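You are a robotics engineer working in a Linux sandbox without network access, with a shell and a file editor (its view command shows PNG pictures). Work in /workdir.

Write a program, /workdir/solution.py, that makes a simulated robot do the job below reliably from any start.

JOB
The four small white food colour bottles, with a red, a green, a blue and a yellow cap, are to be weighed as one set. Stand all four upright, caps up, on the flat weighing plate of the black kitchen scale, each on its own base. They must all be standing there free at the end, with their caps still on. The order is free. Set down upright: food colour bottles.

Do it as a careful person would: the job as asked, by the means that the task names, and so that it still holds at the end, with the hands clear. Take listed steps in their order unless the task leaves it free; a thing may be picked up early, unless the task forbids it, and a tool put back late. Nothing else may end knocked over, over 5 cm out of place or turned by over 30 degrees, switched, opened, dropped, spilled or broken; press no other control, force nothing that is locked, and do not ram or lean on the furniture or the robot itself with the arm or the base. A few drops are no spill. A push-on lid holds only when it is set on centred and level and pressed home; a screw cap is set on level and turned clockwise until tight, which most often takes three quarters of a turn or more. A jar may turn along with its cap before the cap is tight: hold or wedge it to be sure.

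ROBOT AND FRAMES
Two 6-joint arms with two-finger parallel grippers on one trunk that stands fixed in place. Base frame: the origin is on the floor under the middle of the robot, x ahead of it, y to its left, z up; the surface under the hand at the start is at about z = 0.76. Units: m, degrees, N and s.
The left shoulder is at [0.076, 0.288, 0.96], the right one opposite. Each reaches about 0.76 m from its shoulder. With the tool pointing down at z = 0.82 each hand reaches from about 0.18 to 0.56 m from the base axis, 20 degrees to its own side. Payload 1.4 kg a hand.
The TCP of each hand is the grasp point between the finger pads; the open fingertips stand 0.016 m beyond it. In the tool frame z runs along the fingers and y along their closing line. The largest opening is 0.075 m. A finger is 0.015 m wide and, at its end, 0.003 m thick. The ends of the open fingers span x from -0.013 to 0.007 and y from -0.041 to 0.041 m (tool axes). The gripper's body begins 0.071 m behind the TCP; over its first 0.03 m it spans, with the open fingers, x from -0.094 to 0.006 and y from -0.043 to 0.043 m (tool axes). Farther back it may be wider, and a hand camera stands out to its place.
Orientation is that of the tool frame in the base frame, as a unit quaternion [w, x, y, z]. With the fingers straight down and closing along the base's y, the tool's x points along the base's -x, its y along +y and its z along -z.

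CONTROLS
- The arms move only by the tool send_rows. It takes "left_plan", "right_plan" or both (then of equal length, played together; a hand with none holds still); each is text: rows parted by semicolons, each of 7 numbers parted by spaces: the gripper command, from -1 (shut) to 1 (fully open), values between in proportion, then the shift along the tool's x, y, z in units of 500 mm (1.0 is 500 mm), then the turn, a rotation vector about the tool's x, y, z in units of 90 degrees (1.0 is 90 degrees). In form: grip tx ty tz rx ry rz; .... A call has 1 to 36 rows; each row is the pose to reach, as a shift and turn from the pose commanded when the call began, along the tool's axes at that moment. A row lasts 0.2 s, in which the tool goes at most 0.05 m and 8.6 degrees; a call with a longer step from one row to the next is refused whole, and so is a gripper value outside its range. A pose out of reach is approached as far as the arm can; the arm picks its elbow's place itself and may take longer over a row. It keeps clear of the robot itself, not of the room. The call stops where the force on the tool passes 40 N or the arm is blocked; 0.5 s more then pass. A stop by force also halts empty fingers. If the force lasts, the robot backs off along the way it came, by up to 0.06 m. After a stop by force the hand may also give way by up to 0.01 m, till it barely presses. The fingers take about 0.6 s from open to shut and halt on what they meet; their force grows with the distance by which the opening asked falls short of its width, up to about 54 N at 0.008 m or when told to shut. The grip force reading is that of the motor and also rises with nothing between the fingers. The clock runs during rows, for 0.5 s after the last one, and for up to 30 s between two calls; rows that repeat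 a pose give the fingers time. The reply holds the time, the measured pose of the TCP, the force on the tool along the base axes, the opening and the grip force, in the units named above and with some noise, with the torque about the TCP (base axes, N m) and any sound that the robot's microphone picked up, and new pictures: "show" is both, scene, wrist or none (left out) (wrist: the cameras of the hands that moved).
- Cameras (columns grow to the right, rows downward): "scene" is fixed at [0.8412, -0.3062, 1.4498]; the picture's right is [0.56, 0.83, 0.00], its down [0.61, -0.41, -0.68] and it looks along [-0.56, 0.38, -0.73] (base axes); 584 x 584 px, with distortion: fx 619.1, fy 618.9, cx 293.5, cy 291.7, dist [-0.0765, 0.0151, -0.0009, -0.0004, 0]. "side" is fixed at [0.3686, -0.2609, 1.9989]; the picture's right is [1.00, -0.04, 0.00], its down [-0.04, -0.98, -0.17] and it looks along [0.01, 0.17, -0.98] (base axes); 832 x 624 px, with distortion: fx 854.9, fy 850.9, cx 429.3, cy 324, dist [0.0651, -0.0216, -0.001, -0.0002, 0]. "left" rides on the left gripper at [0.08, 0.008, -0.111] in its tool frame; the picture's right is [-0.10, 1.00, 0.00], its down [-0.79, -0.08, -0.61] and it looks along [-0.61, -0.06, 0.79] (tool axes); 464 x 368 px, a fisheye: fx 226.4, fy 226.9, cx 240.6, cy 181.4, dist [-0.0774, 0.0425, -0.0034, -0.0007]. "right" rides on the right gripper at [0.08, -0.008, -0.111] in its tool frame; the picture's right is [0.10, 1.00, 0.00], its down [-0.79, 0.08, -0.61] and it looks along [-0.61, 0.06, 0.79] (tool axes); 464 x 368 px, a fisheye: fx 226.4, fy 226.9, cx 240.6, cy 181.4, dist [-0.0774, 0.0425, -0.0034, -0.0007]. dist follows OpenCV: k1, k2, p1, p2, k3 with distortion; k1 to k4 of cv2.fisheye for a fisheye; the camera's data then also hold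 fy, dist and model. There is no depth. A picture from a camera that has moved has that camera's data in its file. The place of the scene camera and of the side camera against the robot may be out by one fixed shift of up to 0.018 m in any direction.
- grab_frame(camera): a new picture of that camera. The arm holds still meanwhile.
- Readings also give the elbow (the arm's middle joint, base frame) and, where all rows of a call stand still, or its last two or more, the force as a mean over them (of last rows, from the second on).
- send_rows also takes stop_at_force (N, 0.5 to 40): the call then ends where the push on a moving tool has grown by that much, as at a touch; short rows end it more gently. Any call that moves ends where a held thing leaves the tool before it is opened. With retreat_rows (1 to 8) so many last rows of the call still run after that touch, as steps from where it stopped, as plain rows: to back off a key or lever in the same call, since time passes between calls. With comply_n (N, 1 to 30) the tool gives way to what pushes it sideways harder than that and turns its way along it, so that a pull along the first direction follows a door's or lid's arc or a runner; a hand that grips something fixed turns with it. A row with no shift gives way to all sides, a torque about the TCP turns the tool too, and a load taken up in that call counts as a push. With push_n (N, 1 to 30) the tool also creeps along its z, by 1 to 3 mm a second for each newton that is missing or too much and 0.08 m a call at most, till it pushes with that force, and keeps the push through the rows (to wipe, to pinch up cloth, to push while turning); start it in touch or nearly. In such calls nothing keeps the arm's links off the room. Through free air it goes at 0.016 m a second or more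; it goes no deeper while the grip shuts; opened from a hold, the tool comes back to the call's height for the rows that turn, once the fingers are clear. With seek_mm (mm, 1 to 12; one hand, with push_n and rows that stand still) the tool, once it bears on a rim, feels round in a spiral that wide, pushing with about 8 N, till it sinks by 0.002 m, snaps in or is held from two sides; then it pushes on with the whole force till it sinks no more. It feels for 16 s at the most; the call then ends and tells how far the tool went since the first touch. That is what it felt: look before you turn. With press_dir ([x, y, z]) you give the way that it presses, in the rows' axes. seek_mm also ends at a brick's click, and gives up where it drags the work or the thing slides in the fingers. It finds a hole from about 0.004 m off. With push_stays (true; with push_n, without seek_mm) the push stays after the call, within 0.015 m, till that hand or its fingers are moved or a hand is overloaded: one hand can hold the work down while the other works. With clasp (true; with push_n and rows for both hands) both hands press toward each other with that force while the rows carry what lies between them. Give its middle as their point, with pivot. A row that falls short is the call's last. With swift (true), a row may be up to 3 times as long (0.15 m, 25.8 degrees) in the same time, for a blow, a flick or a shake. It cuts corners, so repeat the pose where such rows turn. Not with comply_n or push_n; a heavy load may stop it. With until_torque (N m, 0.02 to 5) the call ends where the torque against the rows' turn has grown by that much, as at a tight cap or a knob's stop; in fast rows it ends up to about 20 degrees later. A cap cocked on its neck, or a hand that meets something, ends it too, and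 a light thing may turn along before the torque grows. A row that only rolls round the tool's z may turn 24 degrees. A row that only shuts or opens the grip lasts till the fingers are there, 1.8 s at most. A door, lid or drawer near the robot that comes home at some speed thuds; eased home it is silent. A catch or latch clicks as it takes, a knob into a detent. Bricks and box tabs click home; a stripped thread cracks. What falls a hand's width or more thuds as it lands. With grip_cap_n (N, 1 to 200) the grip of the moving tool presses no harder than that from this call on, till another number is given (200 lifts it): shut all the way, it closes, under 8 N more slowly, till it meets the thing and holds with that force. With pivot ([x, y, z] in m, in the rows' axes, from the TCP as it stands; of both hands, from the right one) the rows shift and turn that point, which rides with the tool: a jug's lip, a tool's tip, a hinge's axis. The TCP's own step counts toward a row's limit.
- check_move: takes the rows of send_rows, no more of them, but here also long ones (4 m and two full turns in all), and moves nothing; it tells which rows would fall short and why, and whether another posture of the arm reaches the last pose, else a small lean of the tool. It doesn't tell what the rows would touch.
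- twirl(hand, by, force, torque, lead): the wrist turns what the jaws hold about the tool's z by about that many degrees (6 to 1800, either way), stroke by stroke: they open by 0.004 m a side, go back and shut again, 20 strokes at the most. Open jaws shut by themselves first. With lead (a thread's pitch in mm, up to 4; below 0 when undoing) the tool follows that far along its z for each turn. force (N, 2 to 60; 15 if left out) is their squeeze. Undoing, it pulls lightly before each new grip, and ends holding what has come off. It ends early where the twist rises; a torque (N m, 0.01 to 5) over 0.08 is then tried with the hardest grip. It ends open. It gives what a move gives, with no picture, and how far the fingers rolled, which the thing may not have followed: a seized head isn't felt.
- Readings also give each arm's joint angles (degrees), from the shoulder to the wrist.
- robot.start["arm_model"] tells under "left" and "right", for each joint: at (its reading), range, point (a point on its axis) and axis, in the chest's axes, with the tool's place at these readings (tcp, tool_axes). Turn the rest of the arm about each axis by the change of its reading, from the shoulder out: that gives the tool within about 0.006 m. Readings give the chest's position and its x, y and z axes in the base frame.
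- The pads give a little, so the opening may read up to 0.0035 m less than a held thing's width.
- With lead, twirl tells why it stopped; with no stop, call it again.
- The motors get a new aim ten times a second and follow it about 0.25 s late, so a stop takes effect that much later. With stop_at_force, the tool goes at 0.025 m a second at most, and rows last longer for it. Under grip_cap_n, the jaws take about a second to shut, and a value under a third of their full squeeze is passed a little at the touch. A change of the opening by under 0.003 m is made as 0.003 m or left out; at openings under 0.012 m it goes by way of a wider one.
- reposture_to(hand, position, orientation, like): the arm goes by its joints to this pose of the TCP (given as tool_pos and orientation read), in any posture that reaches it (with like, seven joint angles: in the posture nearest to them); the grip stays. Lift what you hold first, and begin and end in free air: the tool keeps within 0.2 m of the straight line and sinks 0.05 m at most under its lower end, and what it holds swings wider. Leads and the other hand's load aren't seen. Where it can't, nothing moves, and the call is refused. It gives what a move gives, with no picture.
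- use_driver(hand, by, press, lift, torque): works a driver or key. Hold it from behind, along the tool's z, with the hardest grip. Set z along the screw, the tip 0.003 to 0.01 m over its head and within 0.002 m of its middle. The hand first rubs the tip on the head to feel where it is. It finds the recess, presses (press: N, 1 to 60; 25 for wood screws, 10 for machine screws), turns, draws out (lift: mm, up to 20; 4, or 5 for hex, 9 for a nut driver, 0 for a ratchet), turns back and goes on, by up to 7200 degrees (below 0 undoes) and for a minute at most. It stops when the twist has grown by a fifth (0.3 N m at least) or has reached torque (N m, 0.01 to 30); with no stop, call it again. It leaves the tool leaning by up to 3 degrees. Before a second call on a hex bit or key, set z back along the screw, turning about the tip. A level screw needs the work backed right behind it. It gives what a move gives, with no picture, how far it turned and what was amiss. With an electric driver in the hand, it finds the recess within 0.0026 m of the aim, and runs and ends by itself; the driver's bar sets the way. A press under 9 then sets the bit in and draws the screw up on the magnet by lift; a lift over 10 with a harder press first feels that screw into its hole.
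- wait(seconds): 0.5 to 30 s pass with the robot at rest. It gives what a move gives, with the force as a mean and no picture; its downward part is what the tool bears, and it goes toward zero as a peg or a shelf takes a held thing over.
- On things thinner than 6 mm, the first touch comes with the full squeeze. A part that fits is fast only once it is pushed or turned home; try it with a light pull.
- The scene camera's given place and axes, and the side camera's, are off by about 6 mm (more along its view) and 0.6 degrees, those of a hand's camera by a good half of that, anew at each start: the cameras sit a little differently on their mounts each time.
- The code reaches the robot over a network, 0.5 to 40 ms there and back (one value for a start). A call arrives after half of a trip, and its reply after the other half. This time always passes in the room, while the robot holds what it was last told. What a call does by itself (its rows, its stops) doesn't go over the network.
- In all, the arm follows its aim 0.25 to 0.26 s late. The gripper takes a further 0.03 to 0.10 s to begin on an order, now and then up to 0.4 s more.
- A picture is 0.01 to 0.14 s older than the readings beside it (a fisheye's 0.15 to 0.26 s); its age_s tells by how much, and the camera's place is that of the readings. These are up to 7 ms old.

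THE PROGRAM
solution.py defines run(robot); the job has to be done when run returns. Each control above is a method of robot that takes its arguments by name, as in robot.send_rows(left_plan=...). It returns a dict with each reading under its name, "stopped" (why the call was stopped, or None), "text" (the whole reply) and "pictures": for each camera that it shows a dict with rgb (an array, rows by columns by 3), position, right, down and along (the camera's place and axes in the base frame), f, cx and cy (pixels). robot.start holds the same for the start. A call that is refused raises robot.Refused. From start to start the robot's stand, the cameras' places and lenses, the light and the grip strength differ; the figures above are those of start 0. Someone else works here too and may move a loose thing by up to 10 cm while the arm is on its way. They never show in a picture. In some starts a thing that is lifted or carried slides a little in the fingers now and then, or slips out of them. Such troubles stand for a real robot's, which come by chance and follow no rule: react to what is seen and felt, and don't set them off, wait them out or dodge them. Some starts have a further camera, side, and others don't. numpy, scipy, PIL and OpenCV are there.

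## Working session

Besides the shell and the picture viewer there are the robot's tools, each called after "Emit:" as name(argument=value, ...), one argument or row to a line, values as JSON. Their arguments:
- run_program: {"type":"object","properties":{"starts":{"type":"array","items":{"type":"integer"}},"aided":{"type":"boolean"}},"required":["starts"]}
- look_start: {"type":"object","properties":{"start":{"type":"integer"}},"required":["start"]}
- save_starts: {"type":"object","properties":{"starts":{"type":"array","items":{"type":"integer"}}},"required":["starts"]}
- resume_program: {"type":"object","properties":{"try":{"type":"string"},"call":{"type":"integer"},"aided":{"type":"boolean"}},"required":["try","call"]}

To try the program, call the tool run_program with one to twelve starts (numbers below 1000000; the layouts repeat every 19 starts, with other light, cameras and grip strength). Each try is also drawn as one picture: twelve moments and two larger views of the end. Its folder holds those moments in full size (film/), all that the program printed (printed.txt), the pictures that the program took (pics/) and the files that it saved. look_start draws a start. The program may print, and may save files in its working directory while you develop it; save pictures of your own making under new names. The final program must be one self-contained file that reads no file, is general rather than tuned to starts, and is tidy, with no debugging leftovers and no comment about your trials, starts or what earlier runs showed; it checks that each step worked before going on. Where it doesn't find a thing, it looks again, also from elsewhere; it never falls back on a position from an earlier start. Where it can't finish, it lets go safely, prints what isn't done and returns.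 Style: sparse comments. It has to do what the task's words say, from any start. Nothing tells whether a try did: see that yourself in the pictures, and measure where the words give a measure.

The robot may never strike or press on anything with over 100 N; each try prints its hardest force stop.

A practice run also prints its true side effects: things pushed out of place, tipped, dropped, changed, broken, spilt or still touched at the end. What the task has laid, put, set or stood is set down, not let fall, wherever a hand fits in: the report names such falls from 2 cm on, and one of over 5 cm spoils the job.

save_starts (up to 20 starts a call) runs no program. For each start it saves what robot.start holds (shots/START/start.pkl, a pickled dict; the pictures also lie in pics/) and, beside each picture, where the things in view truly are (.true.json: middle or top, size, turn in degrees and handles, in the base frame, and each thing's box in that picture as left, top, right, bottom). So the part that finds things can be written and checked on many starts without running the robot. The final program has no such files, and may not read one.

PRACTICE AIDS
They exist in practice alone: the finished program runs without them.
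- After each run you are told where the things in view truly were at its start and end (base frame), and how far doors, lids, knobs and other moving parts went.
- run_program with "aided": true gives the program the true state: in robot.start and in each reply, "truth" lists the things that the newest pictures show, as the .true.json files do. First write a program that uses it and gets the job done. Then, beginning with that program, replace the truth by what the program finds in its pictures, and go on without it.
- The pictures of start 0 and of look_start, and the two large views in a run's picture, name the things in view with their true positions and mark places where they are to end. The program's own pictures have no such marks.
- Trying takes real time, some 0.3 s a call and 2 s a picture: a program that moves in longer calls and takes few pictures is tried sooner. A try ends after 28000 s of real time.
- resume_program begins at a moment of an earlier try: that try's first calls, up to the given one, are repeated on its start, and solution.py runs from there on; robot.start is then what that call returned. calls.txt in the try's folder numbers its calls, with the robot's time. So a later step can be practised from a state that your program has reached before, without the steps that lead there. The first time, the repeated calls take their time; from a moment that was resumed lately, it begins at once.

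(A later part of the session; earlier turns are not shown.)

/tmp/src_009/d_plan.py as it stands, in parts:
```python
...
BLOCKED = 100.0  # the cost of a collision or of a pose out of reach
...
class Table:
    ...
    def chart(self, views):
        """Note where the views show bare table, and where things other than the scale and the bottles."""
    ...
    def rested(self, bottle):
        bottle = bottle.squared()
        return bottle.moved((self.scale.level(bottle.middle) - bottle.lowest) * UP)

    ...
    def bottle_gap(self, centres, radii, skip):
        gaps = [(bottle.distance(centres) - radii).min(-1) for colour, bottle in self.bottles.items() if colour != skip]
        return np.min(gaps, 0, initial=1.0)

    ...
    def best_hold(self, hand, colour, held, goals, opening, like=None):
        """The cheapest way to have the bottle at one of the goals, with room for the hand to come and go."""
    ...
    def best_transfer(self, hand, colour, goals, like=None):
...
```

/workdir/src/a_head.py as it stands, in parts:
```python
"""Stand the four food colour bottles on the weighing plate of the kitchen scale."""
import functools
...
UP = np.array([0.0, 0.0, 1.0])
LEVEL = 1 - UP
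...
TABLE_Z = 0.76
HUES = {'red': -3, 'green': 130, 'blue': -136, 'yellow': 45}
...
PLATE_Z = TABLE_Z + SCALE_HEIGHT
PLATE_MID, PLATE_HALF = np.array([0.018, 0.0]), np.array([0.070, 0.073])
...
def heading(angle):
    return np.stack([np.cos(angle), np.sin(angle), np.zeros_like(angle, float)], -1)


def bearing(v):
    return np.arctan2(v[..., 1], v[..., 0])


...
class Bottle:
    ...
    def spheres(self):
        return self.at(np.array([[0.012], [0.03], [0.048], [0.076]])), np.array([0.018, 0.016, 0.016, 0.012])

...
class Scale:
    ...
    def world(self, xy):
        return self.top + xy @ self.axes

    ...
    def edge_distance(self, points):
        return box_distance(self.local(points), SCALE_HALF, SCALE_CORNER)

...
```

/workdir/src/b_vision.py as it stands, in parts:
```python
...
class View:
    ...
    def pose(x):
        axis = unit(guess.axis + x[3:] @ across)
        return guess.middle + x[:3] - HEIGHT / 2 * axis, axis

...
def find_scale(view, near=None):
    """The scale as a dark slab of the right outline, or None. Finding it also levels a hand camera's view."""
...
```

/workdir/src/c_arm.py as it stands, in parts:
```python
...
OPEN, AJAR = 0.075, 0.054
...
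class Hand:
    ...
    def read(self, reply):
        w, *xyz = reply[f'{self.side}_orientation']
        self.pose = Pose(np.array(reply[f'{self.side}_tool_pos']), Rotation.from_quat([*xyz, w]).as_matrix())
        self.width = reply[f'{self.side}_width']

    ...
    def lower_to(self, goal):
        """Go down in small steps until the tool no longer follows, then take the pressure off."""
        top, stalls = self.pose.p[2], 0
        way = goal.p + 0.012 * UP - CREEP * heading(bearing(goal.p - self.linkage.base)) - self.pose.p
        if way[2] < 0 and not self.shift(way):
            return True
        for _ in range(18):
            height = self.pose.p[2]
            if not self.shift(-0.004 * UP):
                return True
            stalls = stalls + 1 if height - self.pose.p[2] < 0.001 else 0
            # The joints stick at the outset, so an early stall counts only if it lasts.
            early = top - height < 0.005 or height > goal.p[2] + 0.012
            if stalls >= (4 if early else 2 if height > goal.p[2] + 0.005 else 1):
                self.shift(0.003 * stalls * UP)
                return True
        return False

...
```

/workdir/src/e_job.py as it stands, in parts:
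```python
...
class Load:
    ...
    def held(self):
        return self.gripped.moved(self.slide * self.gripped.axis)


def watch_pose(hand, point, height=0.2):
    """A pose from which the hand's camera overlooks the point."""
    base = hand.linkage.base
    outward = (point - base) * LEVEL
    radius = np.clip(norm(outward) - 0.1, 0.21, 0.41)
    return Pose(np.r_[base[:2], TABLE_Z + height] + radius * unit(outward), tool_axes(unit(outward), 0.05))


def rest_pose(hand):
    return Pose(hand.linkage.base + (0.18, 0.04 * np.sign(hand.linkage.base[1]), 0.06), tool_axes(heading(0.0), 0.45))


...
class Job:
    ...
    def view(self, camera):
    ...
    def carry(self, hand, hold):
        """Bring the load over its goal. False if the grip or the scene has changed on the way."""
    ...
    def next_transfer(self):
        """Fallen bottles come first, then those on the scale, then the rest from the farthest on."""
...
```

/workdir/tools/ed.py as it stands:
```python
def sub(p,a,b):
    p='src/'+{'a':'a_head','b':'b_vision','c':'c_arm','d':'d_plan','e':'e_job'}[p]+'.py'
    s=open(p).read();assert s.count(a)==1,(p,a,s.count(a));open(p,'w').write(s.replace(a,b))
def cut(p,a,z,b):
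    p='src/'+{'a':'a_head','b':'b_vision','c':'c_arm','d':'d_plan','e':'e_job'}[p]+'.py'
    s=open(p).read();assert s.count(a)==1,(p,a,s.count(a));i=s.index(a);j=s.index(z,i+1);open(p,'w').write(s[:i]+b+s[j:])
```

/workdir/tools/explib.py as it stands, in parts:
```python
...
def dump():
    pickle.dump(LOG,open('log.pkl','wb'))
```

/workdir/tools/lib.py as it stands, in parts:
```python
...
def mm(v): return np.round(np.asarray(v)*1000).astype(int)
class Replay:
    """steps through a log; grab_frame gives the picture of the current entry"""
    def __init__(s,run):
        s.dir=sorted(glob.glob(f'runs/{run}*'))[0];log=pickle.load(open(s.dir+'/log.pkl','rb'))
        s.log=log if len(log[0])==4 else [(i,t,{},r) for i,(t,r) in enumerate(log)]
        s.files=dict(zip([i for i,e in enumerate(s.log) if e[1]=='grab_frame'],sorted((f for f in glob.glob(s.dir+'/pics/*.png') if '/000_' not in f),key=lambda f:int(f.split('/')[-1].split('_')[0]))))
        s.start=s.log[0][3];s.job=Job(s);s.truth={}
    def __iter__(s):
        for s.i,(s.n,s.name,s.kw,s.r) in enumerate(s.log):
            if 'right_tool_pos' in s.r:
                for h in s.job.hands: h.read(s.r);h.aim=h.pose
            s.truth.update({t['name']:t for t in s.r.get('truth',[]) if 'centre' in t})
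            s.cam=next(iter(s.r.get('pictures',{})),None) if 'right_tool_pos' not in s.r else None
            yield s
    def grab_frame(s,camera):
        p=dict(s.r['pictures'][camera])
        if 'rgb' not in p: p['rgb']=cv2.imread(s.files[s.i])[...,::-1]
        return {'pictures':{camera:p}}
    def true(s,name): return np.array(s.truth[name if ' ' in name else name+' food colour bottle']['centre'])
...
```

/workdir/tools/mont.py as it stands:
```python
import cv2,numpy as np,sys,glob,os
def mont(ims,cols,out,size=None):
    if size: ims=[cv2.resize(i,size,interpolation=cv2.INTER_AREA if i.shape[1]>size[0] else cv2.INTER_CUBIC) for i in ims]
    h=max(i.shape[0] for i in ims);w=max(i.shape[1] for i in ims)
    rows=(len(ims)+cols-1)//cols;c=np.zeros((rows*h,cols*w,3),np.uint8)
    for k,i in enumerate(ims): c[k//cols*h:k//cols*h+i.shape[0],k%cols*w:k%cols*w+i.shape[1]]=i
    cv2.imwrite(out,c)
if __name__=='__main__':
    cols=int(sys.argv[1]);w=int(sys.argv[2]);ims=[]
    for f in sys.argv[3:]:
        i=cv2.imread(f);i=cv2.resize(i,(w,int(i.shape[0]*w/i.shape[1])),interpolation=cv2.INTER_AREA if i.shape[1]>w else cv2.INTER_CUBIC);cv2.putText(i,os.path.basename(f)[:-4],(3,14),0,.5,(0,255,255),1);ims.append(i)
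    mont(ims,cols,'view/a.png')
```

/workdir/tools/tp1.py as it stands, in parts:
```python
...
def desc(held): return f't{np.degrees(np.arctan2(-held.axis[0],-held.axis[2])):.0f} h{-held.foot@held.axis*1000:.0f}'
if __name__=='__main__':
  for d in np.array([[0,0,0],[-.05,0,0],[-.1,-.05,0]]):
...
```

View /workdir/runs/011_start29/film.png

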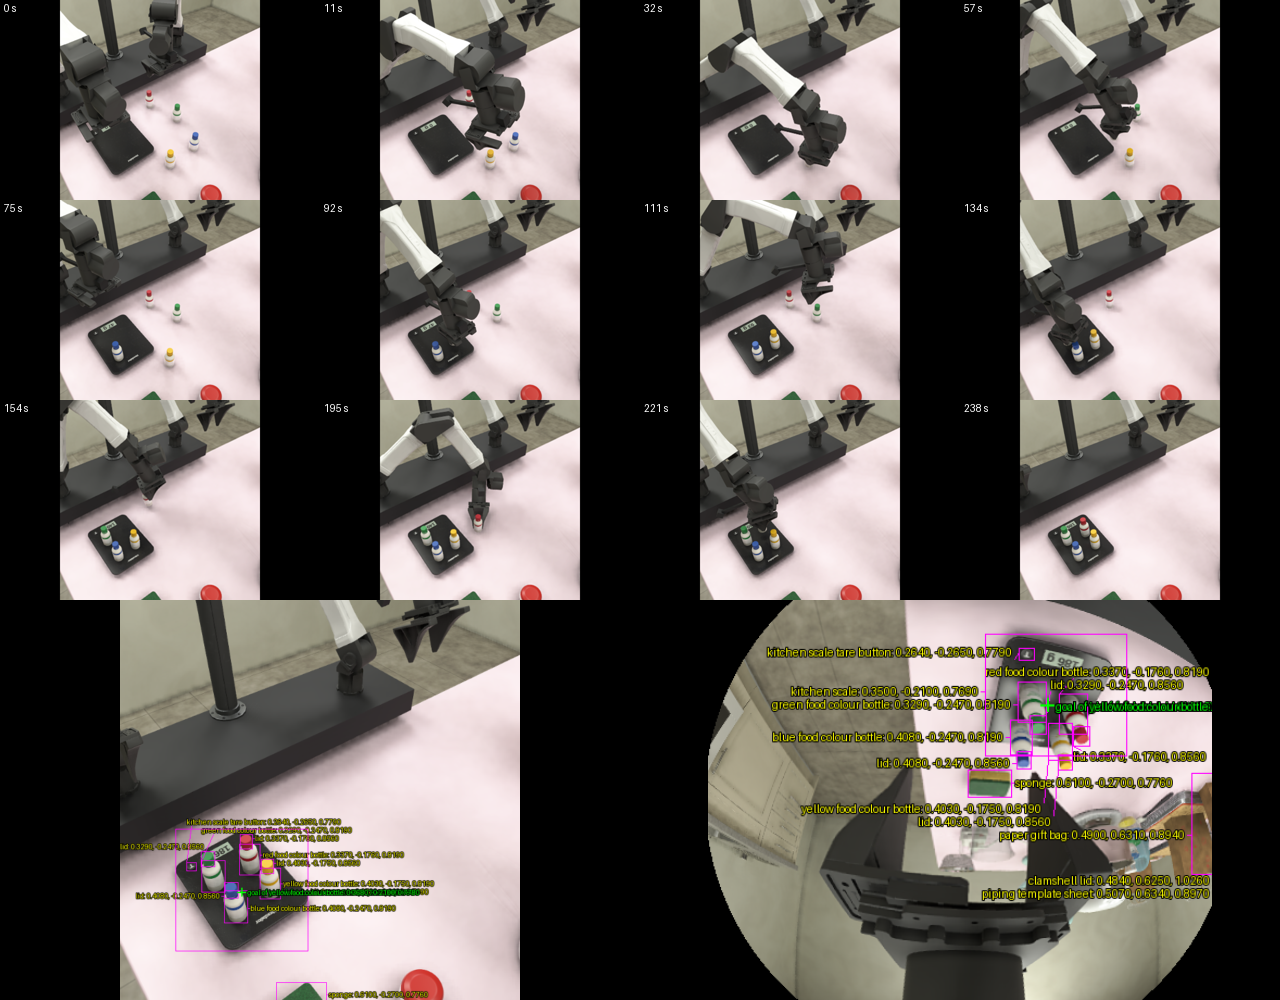

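```bash
cd /workdir && nproc && python3 - <<'E'
exec(open('tools/ed.py').read())
sub('c','''            early = top - height < 0.005 or height > goal.p[2] + 0.012
            if stalls >= (4 if early else 2 if height > goal.p[2] + 0.005 else 1):
''','''            early = top - height < 0.005 or height > goal.p[2] + 0.008
            if stalls >= (4 if early else 3 if height > goal.p[2] + 0.002 else 1):
''')
E
cat > tools/cov.py <<'E'
import os
os.environ['OMP_NUM_THREADS']=os.environ['OPENBLAS_NUM_THREADS']='1'
from lib import *
import lib,multiprocessing as mp,collections
RUNS=['011_start22','011_start24','011_start23']
def setup(run):
    R=Replay(run);j=R.job;views=[]
    for s in R:
        if s.n>8: break
        if s.cam and s.name=='grab_frame' and s.n>=4:
            v=j.view(s.cam);sc=Scale(np.r_[s.true('kitchen scale')[:2],PLATE_Z],0.);f=find_scale(v,sc)
            if f: v.eye=v.eye+sc.top-f.top
            views.append(v)
    t=j.table;t.scale=sc;t.bottles={c:Bottle(np.r_[R.true(c)[:2],TABLE_Z],UP) for c in HUES};t.chart(views)
    return R.start,sc,dict(t.bottles),t.to_clutter,t.bare_within
def scenario(i):
    rng=np.random.default_rng(i);start,sc,src,cl,bare=S[i%3]
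    j=Job(types.SimpleNamespace(start=start));t=j.table;t.scale=sc;t.to_clutter,t.bare_within=cl,bare
    slots=[sc.world(PLATE_MID+.035*np.array(s)) for s in((1,-1),(1,1),(-1,-1),(-1,1))]
    order=(['blue','yellow'] if rng.random()<.5 else ['yellow','blue'])+['green','red']
    while True:
        k=rng.integers(4);c=order[k]
        t.bottles={o:(Bottle(slots[n],UP) if n<k else src[o]) for n,o in enumerate(order)};j.placed=set(order[:k])
        p=src[c].foot+(slots[k]-src[c].foot)*(0 if rng.random()<.55 else rng.random())
        a=rng.uniform(-np.pi,np.pi);ax=heading(a);mid=p+ax*rng.uniform(.035,.06)+rng.normal(0,.012,3)*LEVEL
        b=t.rested(Bottle(mid-.043*ax,ax));ce,ra=b.spheres();e=sc.edge_distance(ce)
        if t.bottle_gap(ce,ra,c)>0 and((e-ra).min()>-.002 or e[:3].max()<0): break
    t.bottles[c]=b;return j,c,rng
def pose_hands(j,active=None):
    for h in j.hands: h.pose=h.aim=watch_pose(h,j.table.scale.top) if h is j.main and active is None else rest_pose(h)
def one(i):
    j,c,rng=scenario(i);t=j.table;b=t.bottles[c];steps=[];offs={h.side:rng.normal(0,.007,3) for h in j.hands};t0=time.process_time()
    for r in range(14):
        pose_hands(j);tr=j.next_transfer()
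        if tr is None: break
        h=tr.hand;h.offset=offs[h.side];pose_hands(j,h)
        t2=t.best_transfer(h,tr.colour,tr.goals,like=tr.grasp)
        if t2.cost>=BLOCKED: steps.append('X');continue
        hold=t.best_hold(h,tr.colour,t2.held,tr.goals(),AJAR,t2.grasp)
        steps.append(f"{tr.colour[0]}{h.side[0].upper()}{np.degrees(np.arctan2(-t2.held.axis[0],-t2.held.axis[2])):.0f}{'' if hold.goal.upright else 'L'}:{t2.cost:.0f}")
        g=hold.goal if hold.goal.upright else t.rested(hold.pose.carry(t2.held))
        t.bottles[tr.colour]=g;j.placed.add(tr.colour)
        if all(x.upright for x in t.bottles.values()): break
    ok=all(x.upright for x in t.bottles.values())
    return i,ok,c,mm(b.middle),round(np.degrees(bearing(b.axis))),steps,time.process_time()-t0
if not os.path.exists('/tmp/cov.pkl'): pickle.dump([(a,vars(b),{k:vars(v) for k,v in c.items()},d,e) for a,b,c,d,e in map(setup,RUNS)],open('/tmp/cov.pkl','wb'))
S=[(a,Scale(**b),{k:Bottle(**v) for k,v in c.items()},d,e) for a,b,c,d,e in pickle.load(open('/tmp/cov.pkl','rb'))]
if __name__=='__main__':
    N=int(sys.argv[1])
    with mp.Pool(os.cpu_count()) as p: res=p.map(one,range(N),1)
    pickle.dump(res,open('/tmp/covres.pkl','wb'))
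    print('ok',sum(r[1] for r in res),'of',N,'mean steps',np.mean([len(r[5]) for r in res if r[1]]).round(2),'cpu',np.mean([r[6] for r in res]).round(1))
    print({c:f'{sum(r[1] for r in res if r[2]==c)}/{sum(r[2]==c for r in res)}' for c in HUES})
    for r in [r for r in res if not r[1]][:int(sys.argv[2])]: print(r[0],r[2],r[3],r[4],' '.join(r[5][:7]))
E
time python3 tools/cov.py 150 70
```

```text
2
ok 96 of 150 mean steps 1.25 cpu 2.8
{'red': '29/43', 'green': '32/42', 'blue': '20/36', 'yellow': '15/29'}
1 red [275  47 776] 162 
5 yellow [ 539 -162  776] -77 bR27:0 gR8:0 rR18:0
6 green [530  50 776] -45 rR18:0
10 blue [609  29 776] 5 gR27:0 rR18:0
14 green [ 372 -163  794] 51 bR27:1 yR18:1 yR18:0 yR18:1 yR18:0 bR27:0 gR90L:3
19 red [266  73 776] 150 
20 yellow [ 569 -125  776] 8 yR115L:3 yR90L:2 yR90L:2 yR90L:2 yR90L:2 yR90L:2 yR90L:2
21 blue [650  56 776] 47 gR27:0 rR18:0
22 green [447 129 776] 55 rR18:0
24 red [449 -40 776] 23 yR18:1 yR18:0 yR27:1 yR18:0 yR27:1 yR18:0
27 yellow [ 654 -124  776] -64 bR48:0 gR27:0 rR18:0
30 red [434  59 776] 33 
31 blue [545  -2 776] 64 gR27:0 rR18:0
33 yellow [634 -53 776] 32 gR27:0 rR18:0
34 blue [605  79 776] 54 yR27:0 gR27:0 rR18:0
36 yellow [603 -49 776] 66 gR27:0 rR18:0
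39 yellow [ 651 -111  776] -70 bR48:0 gR27:0 rR18:0
46 yellow [605 -30 776] 44 bR42:1 bR27:0 gR18:0 rR18:0
48 yellow [635 -11 776] 70 gR27:0 rR18:0
54 yellow [678 -59 776] 28 gR27:0 rR18:0
56 blue [486 -93 776] 16 bR115L:3 bR90L:2 bR90L:2 bR90L:2 bR90L:2 bR90L:2 bR90L:2
57 red [401 -45 776] -38 
61 red [395 -93 794] -24 yR27:1 gR18:1 bR35:1 yR27:0 gR18:0 bR35:2
63 red [413  58 776] 2 
66 blue [647  54 776] 45 gR27:0 rR18:0
73 red [274  20 776] 175 
74 blue [490 -99 776] 23 bR115L:3 bR90L:2 bR90L:2 bR90L:2 bR90L:2 bR90L:2 bR90L:2
79 red [258  21 776] -149 
81 blue [ 613 -106  776] -20 yR42:1 yR18:0 gR27:0 rR18:0
85 red [371  37 776] -8 
87 yellow [668 -66 776] -7 bR48:1 bR27:0 gR27:0 rR18:0
88 green [468  49 776] -48 rR18:0
89 blue [589   3 776] 14 gR8:0 rR18:0
90 blue [676  35 776] -29 yR42:1 yR27:0 gR35:0 rR18:0
93 green [529  45 776] -23 rR18:0
96 red [428  27 776] -4 
102 green [491  55 776] 67 rR18:0
105 red [418  43 776] 2 
106 blue [636  38 776] -13 gR18:0 rR18:0
109 blue [567   8 776] 36 gR27:0 rR18:0
110 green [442  34 776] 9 gR115L:4 gR90L:2 gR90L:2 gR90L:2 gR90L:2 gR90L:2 gR90L:2
111 green [549 131 776] 57 rR18:0
112 red [258  17 776] -152 
117 blue [634 -12 776] 5 gR27:0 rR18:0
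120 yellow [647 -34 776] 55 bR54:2 bR27:0 gR35:0 rR18:0
121 blue [563 -28 776] 34 gR18:0 rR18:0
130 yellow [642 -98 776] -33 gR18:0 rR18:0
133 yellow [634 -59 776] 27 bR42:1 bR27:0 gR27:0 rR18:0
135 blue [618  12 776] 78 gR27:0 rR18:0
136 green [477  24 776] -46 rR18:0
139 red [270  12 776] -153 
140 green [406 -18 776] 38 gR90L:3 gR90L:2 gR90L:2 gR90L:2 gR90L:2 gR90L:2 gR90L:2
145 yellow [517 -59 776] 137 bR42:0 gR27:0 gR18:1 gR27:0 rR8:0 rR27:1 rR8:0
146 blue [555 -77 776] -58 gR8:0 rR18:0
real	3m33.277s
user	6m59.173s
sys	0m0.265s
```

```bash
cd /workdir && wc -l src/*.py && cat src/a_head.py src/c_arm.py
```

```text
  131 src/a_head.py
  349 src/b_vision.py
  204 src/c_arm.py
  230 src/d_plan.py
  449 src/e_job.py
 1363 total
"""Stand the four food colour bottles on the weighing plate of the kitchen scale."""
import functools
import itertools
from dataclasses import dataclass

import cv2
import numpy as np
from scipy import ndimage
from scipy.spatial.transform import Rotation

UP = np.array([0.0, 0.0, 1.0])
LEVEL = 1 - UP
ACROSS = np.array([0.0, 1.0, 0.0])  # the fingers' closing line, in the tool's axes
TABLE_Z = 0.76

HUES = {'red': -3, 'green': 130, 'blue': -136, 'yellow': 45}
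BODY_R, CAP_R = 0.016, 0.010
BAND_LOW, BAND_TOP, SHOULDER, CAP_LOW, CAP_MID, HEIGHT = 0.044, 0.051, 0.055, 0.070, 0.078, 0.086

# The scale's own x axis runs from its display to its far end.
SCALE_HALF = np.array([0.1085, 0.083])
SCALE_CORNER, SCALE_HEIGHT = 0.02, 0.018
PLATE_Z = TABLE_Z + SCALE_HEIGHT
PLATE_MID, PLATE_HALF = np.array([0.018, 0.0]), np.array([0.070, 0.073])
DISPLAY_MID, DISPLAY_HALF = np.array([-0.086, 0.0]), np.array([0.0125, 0.030])


def norm(v):
    return np.linalg.norm(v, axis=-1)


def unit(v):
    return v / (norm(v)[..., None] + 1e-12)


def dot(a, b):
    return (a * b).sum(-1)


def heading(angle):
    return np.stack([np.cos(angle), np.sin(angle), np.zeros_like(angle, float)], -1)


def bearing(v):
    return np.arctan2(v[..., 1], v[..., 0])


def box_distance(xy, half, corner=0.0):
    """Signed distance from a rounded box that is centred on the origin."""
    over = np.abs(xy) - half + corner
    return norm(np.maximum(over, 0)) + np.minimum(over.max(-1), 0) - corner


@dataclass
class Bottle:
    foot: np.ndarray
    axis: np.ndarray
    score: float = 1.0

    def at(self, height):
        return self.foot + height * self.axis

    @property
    def middle(self):
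        return self.at(HEIGHT / 2)

    @property
    def upright(self):
        return self.axis[2] > 0.85

    @property
    def lowest(self):
        return self.foot[2] + min(HEIGHT * self.axis[2], 0) - BODY_R * norm(self.axis[:2])

    def moved(self, shift):
        return Bottle(self.foot + shift, self.axis, self.score)

    def squared(self):
        """Exactly upright or exactly level."""
        axis = UP if self.upright else heading(bearing(self.axis))
        return Bottle(self.at(SHOULDER) - SHOULDER * axis, axis, self.score)

    def centred(self):
        """In the tool's axes: as the closed fingers hold it, midway between them."""
        return Bottle(self.foot * (1 - ACROSS), unit(self.axis * (1 - ACROSS)))

    def near(self, other, distance):
        return norm(self.middle - other.middle) < distance and dot(self.axis, other.axis) > 0.9

    def spheres(self):
        return self.at(np.array([[0.012], [0.03], [0.048], [0.076]])), np.array([0.018, 0.016, 0.016, 0.012])

    def distance(self, points):
        height = (points - self.foot) @ self.axis
        outward = norm(points - self.at(height[..., None])) - np.interp(height, (SHOULDER, CAP_LOW), (BODY_R, CAP_R))
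        return np.hypot(np.maximum(outward, 0), height - np.clip(height, 0, HEIGHT))


@dataclass
class Scale:
    top: np.ndarray
    yaw: float
    score: float = 1.0

    @property
    def axes(self):
        return heading(self.yaw + np.array([0, np.pi / 2]))

    def local(self, points):
        return (points - self.top) @ self.axes.T

    def world(self, xy):
        return self.top + xy @ self.axes

    def moved(self, shift):
        return Scale(self.top + shift, self.yaw, self.score)

    def edge_distance(self, points):
        return box_distance(self.local(points), SCALE_HALF, SCALE_CORNER)

    def near(self, other, distance):
        return norm(self.top - other.top) < distance and np.cos(self.yaw - other.yaw) > 0.99

    def level(self, point):
        """The height of the surface under a point."""
        return PLATE_Z if self.edge_distance(point) < 0 else TABLE_Z

    def plate_margin(self, bottle):
        return -box_distance(self.local(bottle.foot) - PLATE_MID, PLATE_HALF) - BODY_R


# ---------------------------------------------------------------- the arms' shape and reach

@dataclass
class Pose:
    """One or many poses of a tool: positions (..., 3) and axes as columns (..., 3, 3)."""
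    p: np.ndarray
    R: np.ndarray

    def __getitem__(self, index):
        return Pose(self.p[index], self.R[index])

    def moved(self, shift):
        p = self.p + shift
        return Pose(p, np.broadcast_to(self.R, p.shape + (3,)))

    def world(self, points):
        return self.p[..., None, :] + points @ np.swapaxes(self.R, -1, -2)

    def carry(self, bottle):
        """A bottle that is given in the tool's axes, in the base frame."""
        return Bottle(self.p + self.R @ bottle.foot, self.R @ bottle.axis, bottle.score)

    def relative(self, bottle):
        return Bottle((bottle.foot - self.p) @ self.R, bottle.axis @ self.R, bottle.score)


def tool_axes(toward, tilt, up=UP):
    """Fingers pointing against `up`, leaning by `tilt` toward `toward`, closing across both."""
    tilt = np.asarray(tilt, float)[..., None]
    z = toward * np.sin(tilt) - up * np.cos(tilt)
    y = np.broadcast_to(np.cross(up, toward), z.shape)
    return np.stack([np.cross(y, z), y, z], -1)


def backing(pose):
    """The way by which the open hand leaves a bottle, and against which it comes in."""
    return unit(UP - pose.R[..., 2])


def turn_between(start, end):
    return Rotation.from_matrix(np.swapaxes(start.R, -1, -2) @ end.R).as_rotvec()


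def between(start, end, parts):
    turns = Rotation.from_rotvec(np.multiply.outer(parts, turn_between(start, end))).as_matrix()
    return Pose(start.p + np.multiply.outer(parts, end.p - start.p), start.R @ turns)


def trace(stations, step, turn=0.1):
    """Poses at most a step and a turn apart, from just after the first station through the others."""
    legs = []
    for start, end in zip(stations, stations[1:]):
        count = int(max(norm(end.p - start.p) / step, norm(turn_between(start, end)) / turn)) + 1
        legs.append(between(start, end, np.arange(1, count + 1) / count))
    return Pose(np.concatenate([leg.p for leg in legs]), np.concatenate([leg.R for leg in legs]))


def rod(start, end, count):
    return np.linspace(start, end, count) / 1000


@functools.lru_cache
def hand_spheres(width):
    """The hand as spheres (x, y, z, radius) in the tool's axes; y is first taken from a finger's pad."""
    finger = np.vstack([
        rod((3, 2, 13, 3), (2, 4, -18, 5), 5), rod((-10, 2, 13, 3), (-19, 4, -18, 5), 5),
        rod((-8, 4, -8, 5), (-8, 5, -20, 5), 2), rod((0, 7, -28, 7), (-5, 12, -58, 12), 4),
        rod((-12, 7, -28, 7), (-22, 12, -58, 12), 4), rod((-24, 6, -28, 6), (-42, 12, -58, 12), 4),
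        rod((-56, 12, -64, 9), (-87, 12, -66, 8), 3)]) + (0, width / 2, 0, 0)
    body = [rod((x, -29, -86, 17), (x, 29, -86, 17), 4) for x in (-8, -32, -56, -80)]
    wrist = rod((-44, 0, -110, 33), (-44, 0, -170, 36), 4)
    camera = np.vstack([rod((86, -8, -119, 20), (86, 8, -119, 20), 2), rod((0, 0, -124, 11), (66, 0, -122, 13), 6)])
    return np.vstack([finger, finger * (1, -1, 1, 1), *body, wrist, camera])


GRIPPER_SPHERES = len(hand_spheres(0.0)) - 8  # all but those of the camera and its stalk


class Linkage:
    """Closed-form kinematics of one arm, with its dimensions taken from the robot's own model."""

    def __init__(self, model, chest):
        points, axes = np.array(model['point']), np.array(model['axis'])
        at = np.radians(model['at'])
        self.base = chest + np.r_[points[0, :2], points[1, 2]]
        self.offset = norm(points[1, :2] - points[0, :2])
        upper, fore = points[3] - points[1], points[4] - points[3]
        self.upper, self.fore = norm(upper), norm(fore)
        self.straight = at[3] - np.arccos(dot(unit(upper), unit(fore)))
        wrist = points[5] + axes[5] * dot(points[4] - points[5], axes[5])
        self.neck = norm(wrist - points[4])
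        self.tool = np.array(model['tool_axes']) @ (np.array(model['tcp']) - wrist)
        self.limits = np.radians(model['range'])[[1, 3, 4, 5, 6]]

    def solve(self, pose):
        """The least margin to a joint limit or to the stretched arm (radians), and the joints' places."""
        wrist = pose.p - pose.R @ self.tool
        azimuth = bearing(wrist - self.base)
        out, across = heading(azimuth), heading(azimuth + np.pi / 2)
        z = pose.R[..., 2]
        lean = dot(z, across)
        neck = unit(z - lean[..., None] * across)
        knuckle = wrist - self.neck * neck
        shoulder = self.base + self.offset * out
        r, h = dot(knuckle - shoulder, out), (knuckle - shoulder)[..., 2]
        cosine = (r * r + h * h - self.upper ** 2 - self.fore ** 2) / (2 * self.upper * self.fore)
        bend = np.arccos(np.clip(cosine, -1, 1))
        lift = np.arctan2(r, h) - np.arctan2(self.fore * np.sin(bend), self.upper + self.fore * np.cos(bend))
        pitch = np.pi - np.arctan2(dot(neck, out), -neck[..., 2]) - lift - bend - self.straight
        roll = np.arccos(np.clip(dot(pose.R[..., 1], unit(across - lean[..., None] * z)), -1, 1))
        angles = np.stack([lift, bend + self.straight, pitch, np.arccos(np.clip(lean, -1, 1)), roll], -1)
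        margin = np.minimum(angles - self.limits[:, 0], self.limits[:, 1] - angles).min(-1)
        margin = np.minimum(np.minimum(margin, 0.5 * (bend - 0.2)), np.radians(110) - np.abs(azimuth))
        elbow = shoulder + self.upper * (np.sin(lift)[..., None] * out + np.cos(lift)[..., None] * UP)
        motor = wrist + 0.06 * np.cross(neck, across)
        return margin, (shoulder, elbow, knuckle, wrist, motor)

    def spheres(self, pose, width):
        """Centres (..., n, 3) and radii (n) of the hand and the wrist."""
        hand = hand_spheres(width)
        joints = np.stack(self.solve(pose)[1][2:], -2)
        return np.concatenate([pose.world(hand[:, :3]), joints], -2), np.r_[hand[:, 3], 0.05, 0.04, 0.042]

    def links(self, pose):
        shoulder, elbow, knuckle = self.solve(pose)[1][:3]
        centres = np.vstack([np.linspace(shoulder, elbow, 8), np.linspace(elbow, knuckle, 8)])
        return centres, np.full(len(centres), 0.045)


OPEN, AJAR = 0.075, 0.054
GRIP_FORCE = 28
CREEP = 0.004  # the soft arm gives way outward as it comes to bear on something
SLOW, STEADY, BRISK = 0.01, 0.018, 0.03  # metres a row


class Hand:
    """One arm. Rows count from the last commanded pose, which is kept in `aim`."""

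    def __init__(self, robot, side):
        self.robot, self.side = robot, side
        self.linkage = Linkage(robot.start['arm_model'][side], np.array(robot.start['chest position']))
        self.read(robot.start)
        self.aim, self.opening = self.pose, self.width
        self.offset = np.zeros(3)  # where the readings put a thing, less where the map has it
        self.camera_shift = np.zeros(3)  # in the tool's axes
        self.load = None

    def read(self, reply):
        w, *xyz = reply[f'{self.side}_orientation']
        self.pose = Pose(np.array(reply[f'{self.side}_tool_pos']), Rotation.from_quat([*xyz, w]).as_matrix())
        self.width = reply[f'{self.side}_width']

    def play(self, poses, **options):
        """Send the poses as rows. False if the arm was stopped or fell short."""
        grip = np.full(len(poses.p), np.clip(2 * self.opening / OPEN - 1, -1, 1))
        rows = np.c_[grip, (poses.p - self.aim.p) @ self.aim.R / 0.5, turn_between(self.aim, poses) / (np.pi / 2)]
        plan = '; '.join(' '.join(f'{value:.5f}' for value in row) for row in [*rows, rows[-1]])
        reply = self.robot.send_rows(**{f'{self.side}_plan': plan}, **options)
        self.read(reply)
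        done = not reply['stopped'] and 'short by' not in reply['text'] and norm(self.pose.p - poses.p[-1]) < 0.035
        self.aim = poses[-1] if done else self.pose
        return done

    def follow(self, stations, speed=BRISK):
        poses = trace([self.aim, *stations], speed)
        return all(self.play(poses[first:first + 24]) for first in range(0, len(poses.p), 24))

    def shift(self, shift, speed=SLOW):
        return self.follow([self.aim.moved(shift)], speed)

    def servo(self, goal, tolerance=0.005, axes=1.0):
        """Go on by what the readings say is missing along these axes, as the soft joints trail their command."""
        if not self.follow([Pose(self.aim.p + (goal.p - self.pose.p) * axes, goal.R)], SLOW):
            return False
        miss = (goal.p - self.pose.p) * axes
        return norm(miss) < tolerance or self.shift(0.6 * miss)

    def set_opening(self, opening):
        self.opening = opening
        self.play(self.aim[None], grip_cap_n=GRIP_FORCE)

    def lower_to(self, goal):
        """Go down in small steps until the tool no longer follows, then take the pressure off."""
        top, stalls = self.pose.p[2], 0
        way = goal.p + 0.012 * UP - CREEP * heading(bearing(goal.p - self.linkage.base)) - self.pose.p
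        if way[2] < 0 and not self.shift(way):
            return True
        for _ in range(18):
            height = self.pose.p[2]
            if not self.shift(-0.004 * UP):
                return True
            stalls = stalls + 1 if height - self.pose.p[2] < 0.001 else 0
            # The joints stick at the outset, so an early stall counts only if it lasts.
            early = top - height < 0.005 or height > goal.p[2] + 0.008
            if stalls >= (4 if early else 3 if height > goal.p[2] + 0.002 else 1):
                self.shift(0.003 * stalls * UP)
                return True
        return False

    def spheres(self):
        return [np.concatenate(parts) for parts in zip(self.linkage.spheres(self.pose, self.width),
                                                       self.linkage.links(self.pose))]
```

```bash
cd /workdir && cat src/d_plan.py
```

```text
# ---------------------------------------------------------------- planning

BLOCKED = 100.0  # the cost of a collision or of a pose out of reach
BAR_FRONT, BAR_TOP = 0.15, 0.835  # the robot's own crossbar
CLUTTER_TOP = TABLE_Z + 0.07
CARRY_Z = TABLE_Z + 0.045  # the height of a carried bottle's lowest point
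LOOK_BACK, NEAR_BACK = 0.125, 0.05
SLOT_SPREAD = 0.035
SWINGS = np.radians(np.arange(-165, 166, 15))


def strain(gap, tight, good):
    """0 from a good gap on, 1 at a tight one."""
    return np.clip((good - gap) / (good - tight), 0, 3) ** 3 + BLOCKED * (gap < 0)


def grid_value(field, points):
    cells = (points[..., :2] - GRID[0, 0, :2]) / CELL
    return ndimage.map_coordinates(field, [cells[..., 0], cells[..., 1]], order=1, mode='nearest')


def grips(bottle):
    """Ways to hold the bottle, as its pose in the tool's axes, each with a cost."""
    if bottle.upright:
        choices = itertools.product((8, 18, 27, 35, 42, 48, 54, 60, 66), (0.033, 0.04, 0.047))
    else:
        choices = itertools.product((-90, -66, -55, -45, -35, 50, 55, 60, 66, 90, 115, 130, 142), (0.034, 0.042))
    for degrees, height in choices:
        tilt = np.radians(degrees)
        axis = -np.array([np.sin(tilt), 0, np.cos(tilt)])
        foot = -height * axis
        if not bottle.upright:
            # Keep the fingertips off the surface that the bottle lies on.
            down = np.sign(tilt) * np.cross(ACROSS, axis)
            foot += (max(down @ (-0.013, 0, 0.016), down @ (0.007, 0, 0.016)) - 0.01) * down
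        yield 30 * (height - 0.033) + 0.3 * ((min(abs(degrees), 90) - 20) / 40) ** 2, Bottle(foot, axis)


def holds(held, goal, base):
    """The tool poses that have the held bottle at the goal, and how far each swings from the arm's plane."""
    tilt = np.arctan2(-held.axis[0], -held.axis[2])
    if goal.upright:
        swings, toward = SWINGS, heading(bearing(goal.foot - base) + SWINGS)
    else:
        swings, toward = np.zeros(1), -np.sign(tilt) * UP[None]
    R = tool_axes(toward, tilt, goal.axis)
    return Pose(goal.foot - R @ held.foot, R), swings


@dataclass
class Hold:
    cost: float = np.inf
    pose: Pose = None
    goal: Bottle = None


@dataclass
class Transfer:
    cost: float = np.inf
    hand: Hand = None
    colour: str = None
    held: Bottle = None
    grasp: Pose = None
    opening: float = OPEN
    goals: object = None  # a function that lists (cost, place) from the map as it then is


class Table:
    """The map of the work place, and what can be done in it without touching anything."""

    def __init__(self, hands):
        self.hands = hands
        self.scale = None
        self.bottles = {}
        self.to_clutter = np.ones(GRID.shape[:2])
        self.bare_within = np.zeros(GRID.shape[:2])

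    def chart(self, views):
        """Note where the views show bare table, and where things other than the scale and the bottles."""
        for view, bottle in itertools.product(views, self.bottles.values()):
            view.hide(*bottle.spheres(), 0.014)
        shown, bare = np.any([bare_cells(view, self.scale) for view in views], 0)
        clutter = ndimage.binary_opening(shown & ~bare & (self.scale.edge_distance(GRID) > 0.035), np.ones((2, 2)))
        self.to_clutter = np.minimum(CELL * ndimage.distance_transform_edt(np.pad(~clutter, 1))[1:-1, 1:-1], 1)
        self.bare_within = CELL * ndimage.distance_transform_edt(ndimage.binary_closing(bare))

    def rested(self, bottle):
        bottle = bottle.squared()
        return bottle.moved((self.scale.level(bottle.middle) - bottle.lowest) * UP)

    def in_sight(self, view, bottle):
        """Move a bottle along the view's line of sight until it rests on the scale or on the table."""
        bottle = bottle.squared()
        mark = bottle.at(SHOULDER)
        for level in (PLATE_Z, TABLE_Z):
            seated = bottle.moved(view.slide_to(mark, level + mark[2] - bottle.lowest) - mark)
            if self.scale.edge_distance(seated.middle) < -0.008:
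                break
        return self.rested(seated)

    def bottle_gap(self, centres, radii, skip):
        gaps = [(bottle.distance(centres) - radii).min(-1) for colour, bottle in self.bottles.items() if colour != skip]
        return np.min(gaps, 0, initial=1.0)

    def costs(self, hand, poses, opening, skip=None, held=None):
        """For each pose, how near it comes to the arm's limits and to other things."""
        centres, radii = hand.linkage.spheres(poses, opening)
        if held is not None:
            centres, radii = np.concatenate([centres, poses.world(held.spheres()[0])], -2), np.r_[radii, held.spheres()[1]]

        def gap(sideways, top):
            return (np.hypot(np.maximum(sideways, 0), np.maximum(centres[..., 2] - top, 0)) - radii).min(-1)

        ground = gap(0, TABLE_Z)
        if self.scale is not None:
            ground = np.minimum(ground, gap(self.scale.edge_distance(centres), PLATE_Z))
        other = next(other for other in self.hands if other is not hand)
        other_centres, other_radii = other.spheres()
        apart = norm(centres[..., ::4, None, :] - other_centres[::3]) - radii[::4, None] - other_radii[::3]
        return (strain(hand.linkage.solve(poses.moved(hand.offset))[0] - 0.02, 0.04, 0.2)
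                + strain(self.bottle_gap(centres, radii, skip), 0.006, 0.024)
                + strain(ground, 0.003, 0.016)
                + strain(gap(centres[..., 0] - BAR_FRONT, BAR_TOP), 0.01, 0.04)
                + strain(apart.min((-1, -2)) - 0.02, 0.01, 0.06)
                + np.minimum(strain(gap(grid_value(self.to_clutter, centres), CLUTTER_TOP), 0.002, 0.02), 1.5))

    def best_hold(self, hand, colour, held, goals, opening, like=None):
        """The cheapest way to have the bottle at one of the goals, with room for the hand to come and go."""
        best = Hold()
        for cost, goal in goals:
            if cost >= best.cost:
                continue
            poses, swings = holds(held, goal, hand.linkage.base)
            reached = hand.linkage.solve(poses.moved(hand.offset))[0] > 0.02
            if not reached.any():
                continue
            poses, swings = poses[reached], swings[reached]
            ways = np.multiply.outer((0, 0.02, 0.045, 0.08, LOOK_BACK, 0), backing(poses))
            ways[-1] = (CARRY_Z - goal.lowest) * UP
            costs = cost + self.costs(hand, poses.moved(ways), opening, colour).max(0) + 0.25 * swings ** 2
            if like is not None:
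                costs += 0.5 * norm(turn_between(like, poses))
            if costs.min() < best.cost:
                best = Hold(costs.min(), poses[costs.argmin()], goal)
        return best

    def best_transfer(self, hand, colour, goals, like=None):
        best = Transfer()
        bottle, places = self.bottles[colour], goals()
        for (cost, held), (extra, opening) in itertools.product(grips(bottle), ((0, OPEN), (0.6, AJAR))):
            if cost + extra >= best.cost:
                continue
            pick = self.best_hold(hand, colour, held, [(cost + extra, bottle)], opening, like)
            if pick.cost < min(best.cost, BLOCKED):
                total = pick.cost + self.best_hold(hand, colour, held, places, AJAR).cost
                if total < min(best.cost, BLOCKED):
                    best = Transfer(total, hand, colour, held, pick.pose, opening, goals)
        return best

    def ranked(self, goals, colour, count, tight=0.012, good=0.032):
        """The cheapest goals that are clear of the other bottles."""
        goals = [(cost + strain(self.bottle_gap(*goal.spheres(), colour) - 0.004, tight, good), goal) for cost, goal in goals]
        return sorted((pair for pair in goals if pair[0] < BLOCKED), key=lambda pair: pair[0])[:count]

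    def slots(self, hand, colour):
        """Places on the plate. Those that later bottles would bar come first."""
        steps = np.array(list(itertools.product((-1, -0.5, 0, 0.5, 1), repeat=2)))
        feet = self.scale.world(PLATE_MID + SLOT_SPREAD * steps)
        source = np.mean([bottle.foot for name, bottle in self.bottles.items()
                          if name == colour or self.scale.plate_margin(bottle) < 0], 0)
        depth = 14 * norm((feet - hand.linkage.base)[:, :2]) + 10 * norm(feet - source)
        costs = depth.max() - depth + 2.0 * (np.abs(steps).min(1) < 1)
        goals = self.ranked([(cost, Bottle(foot, UP)) for cost, foot in zip(costs, feet)], colour, 8, 0.008, 0.026)
        return [(cost - min(goals[0][0], 1.5), goal) for cost, goal in goals]

    @staticmethod
    def handy(hand, points, farthest=0.56):
        distance = norm((points - hand.linkage.base)[..., :2])
        return (distance > 0.3) & (distance < farthest)

    def spots(self, hand, colour, lying=False):
        """Roomy places on the bare table from which this hand can take the bottle on."""
        feet = GRID[::4, ::4].reshape(-1, 3)
        room, farthest = (0.07, 0.42) if lying else (0.045, 0.54)
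        feet = feet[(grid_value(self.bare_within, feet) > room) & (self.scale.edge_distance(feet) > room + 0.015)
                    & self.handy(hand, feet, farthest)]
        if lying:
            goals = [Bottle(foot + BODY_R * UP - HEIGHT / 2 * axis, axis) for foot in feet
                     for axis in heading(bearing(foot - hand.linkage.base) + np.radians((-102, 102, 180)))]
        else:
            goals = [Bottle(foot, UP) for foot in feet]
        costs = [3 * norm(goal.middle - self.bottles[colour].middle) for goal in goals]
        return self.ranked(zip(costs, goals), colour, 45, 0.04, 0.08)

    def refuges(self, colour, bottle):
        """Flat places close under a bottle that is working loose."""
        shifts = np.vstack([np.zeros(3), *(reach * heading(np.arange(8) * np.pi / 4) for reach in (0.02, 0.04, 0.07))])
        goals = []
        for shift in shifts:
            goal = self.rested(bottle.moved(shift))
            centres, radii = goal.spheres()
            on_table = (self.scale.edge_distance(centres) - radii).min() > 0.012
            if on_table or (goal.upright and self.scale.plate_margin(goal) > 0.005):
                cluttered = on_table and grid_value(self.to_clutter, centres).min() < 0.03
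                goals.append((25 * norm(shift) + 3 * cluttered, goal))
        return self.ranked(goals, colour, 8)

    def route(self, hand, goal, opening, colour=None, held=None):
        """The stations of the best way to the goal. A load stays as low as it can."""
        start = hand.aim
        aside = heading(bearing(goal.p - start.p) + np.pi / 2)
        choices = sorted((rise * (3 if held is None else 25) + 5 * abs(detour) + 0.3 * level, rise, detour, level)
                         for rise in (0, 0.02, 0.045, 0.075, 0.11) for detour in (0, -0.04, 0.04, -0.09, 0.09)
                         for level in (False, True))
        best = np.inf, None
        for cost, rise, detour, level in choices:
            if cost >= best[0]:
                break
            first, last = start.moved(rise * UP), goal.moved(rise * UP)
            middle = between(first, last, 0.5).moved(detour * aside)
            if level:
                middle = Pose(middle.p, tool_axes(heading(bearing(middle.p - hand.linkage.base)), 0.4))
            stations = [first, middle, last, goal] if rise else [middle, goal]
            costs = self.costs(hand, trace([start, *stations], 0.015), opening, colour, held)
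            cost += costs.max() + 0.1 * costs.sum()
            if cost < best[0]:
                best = cost, stations
        return best[1]
```

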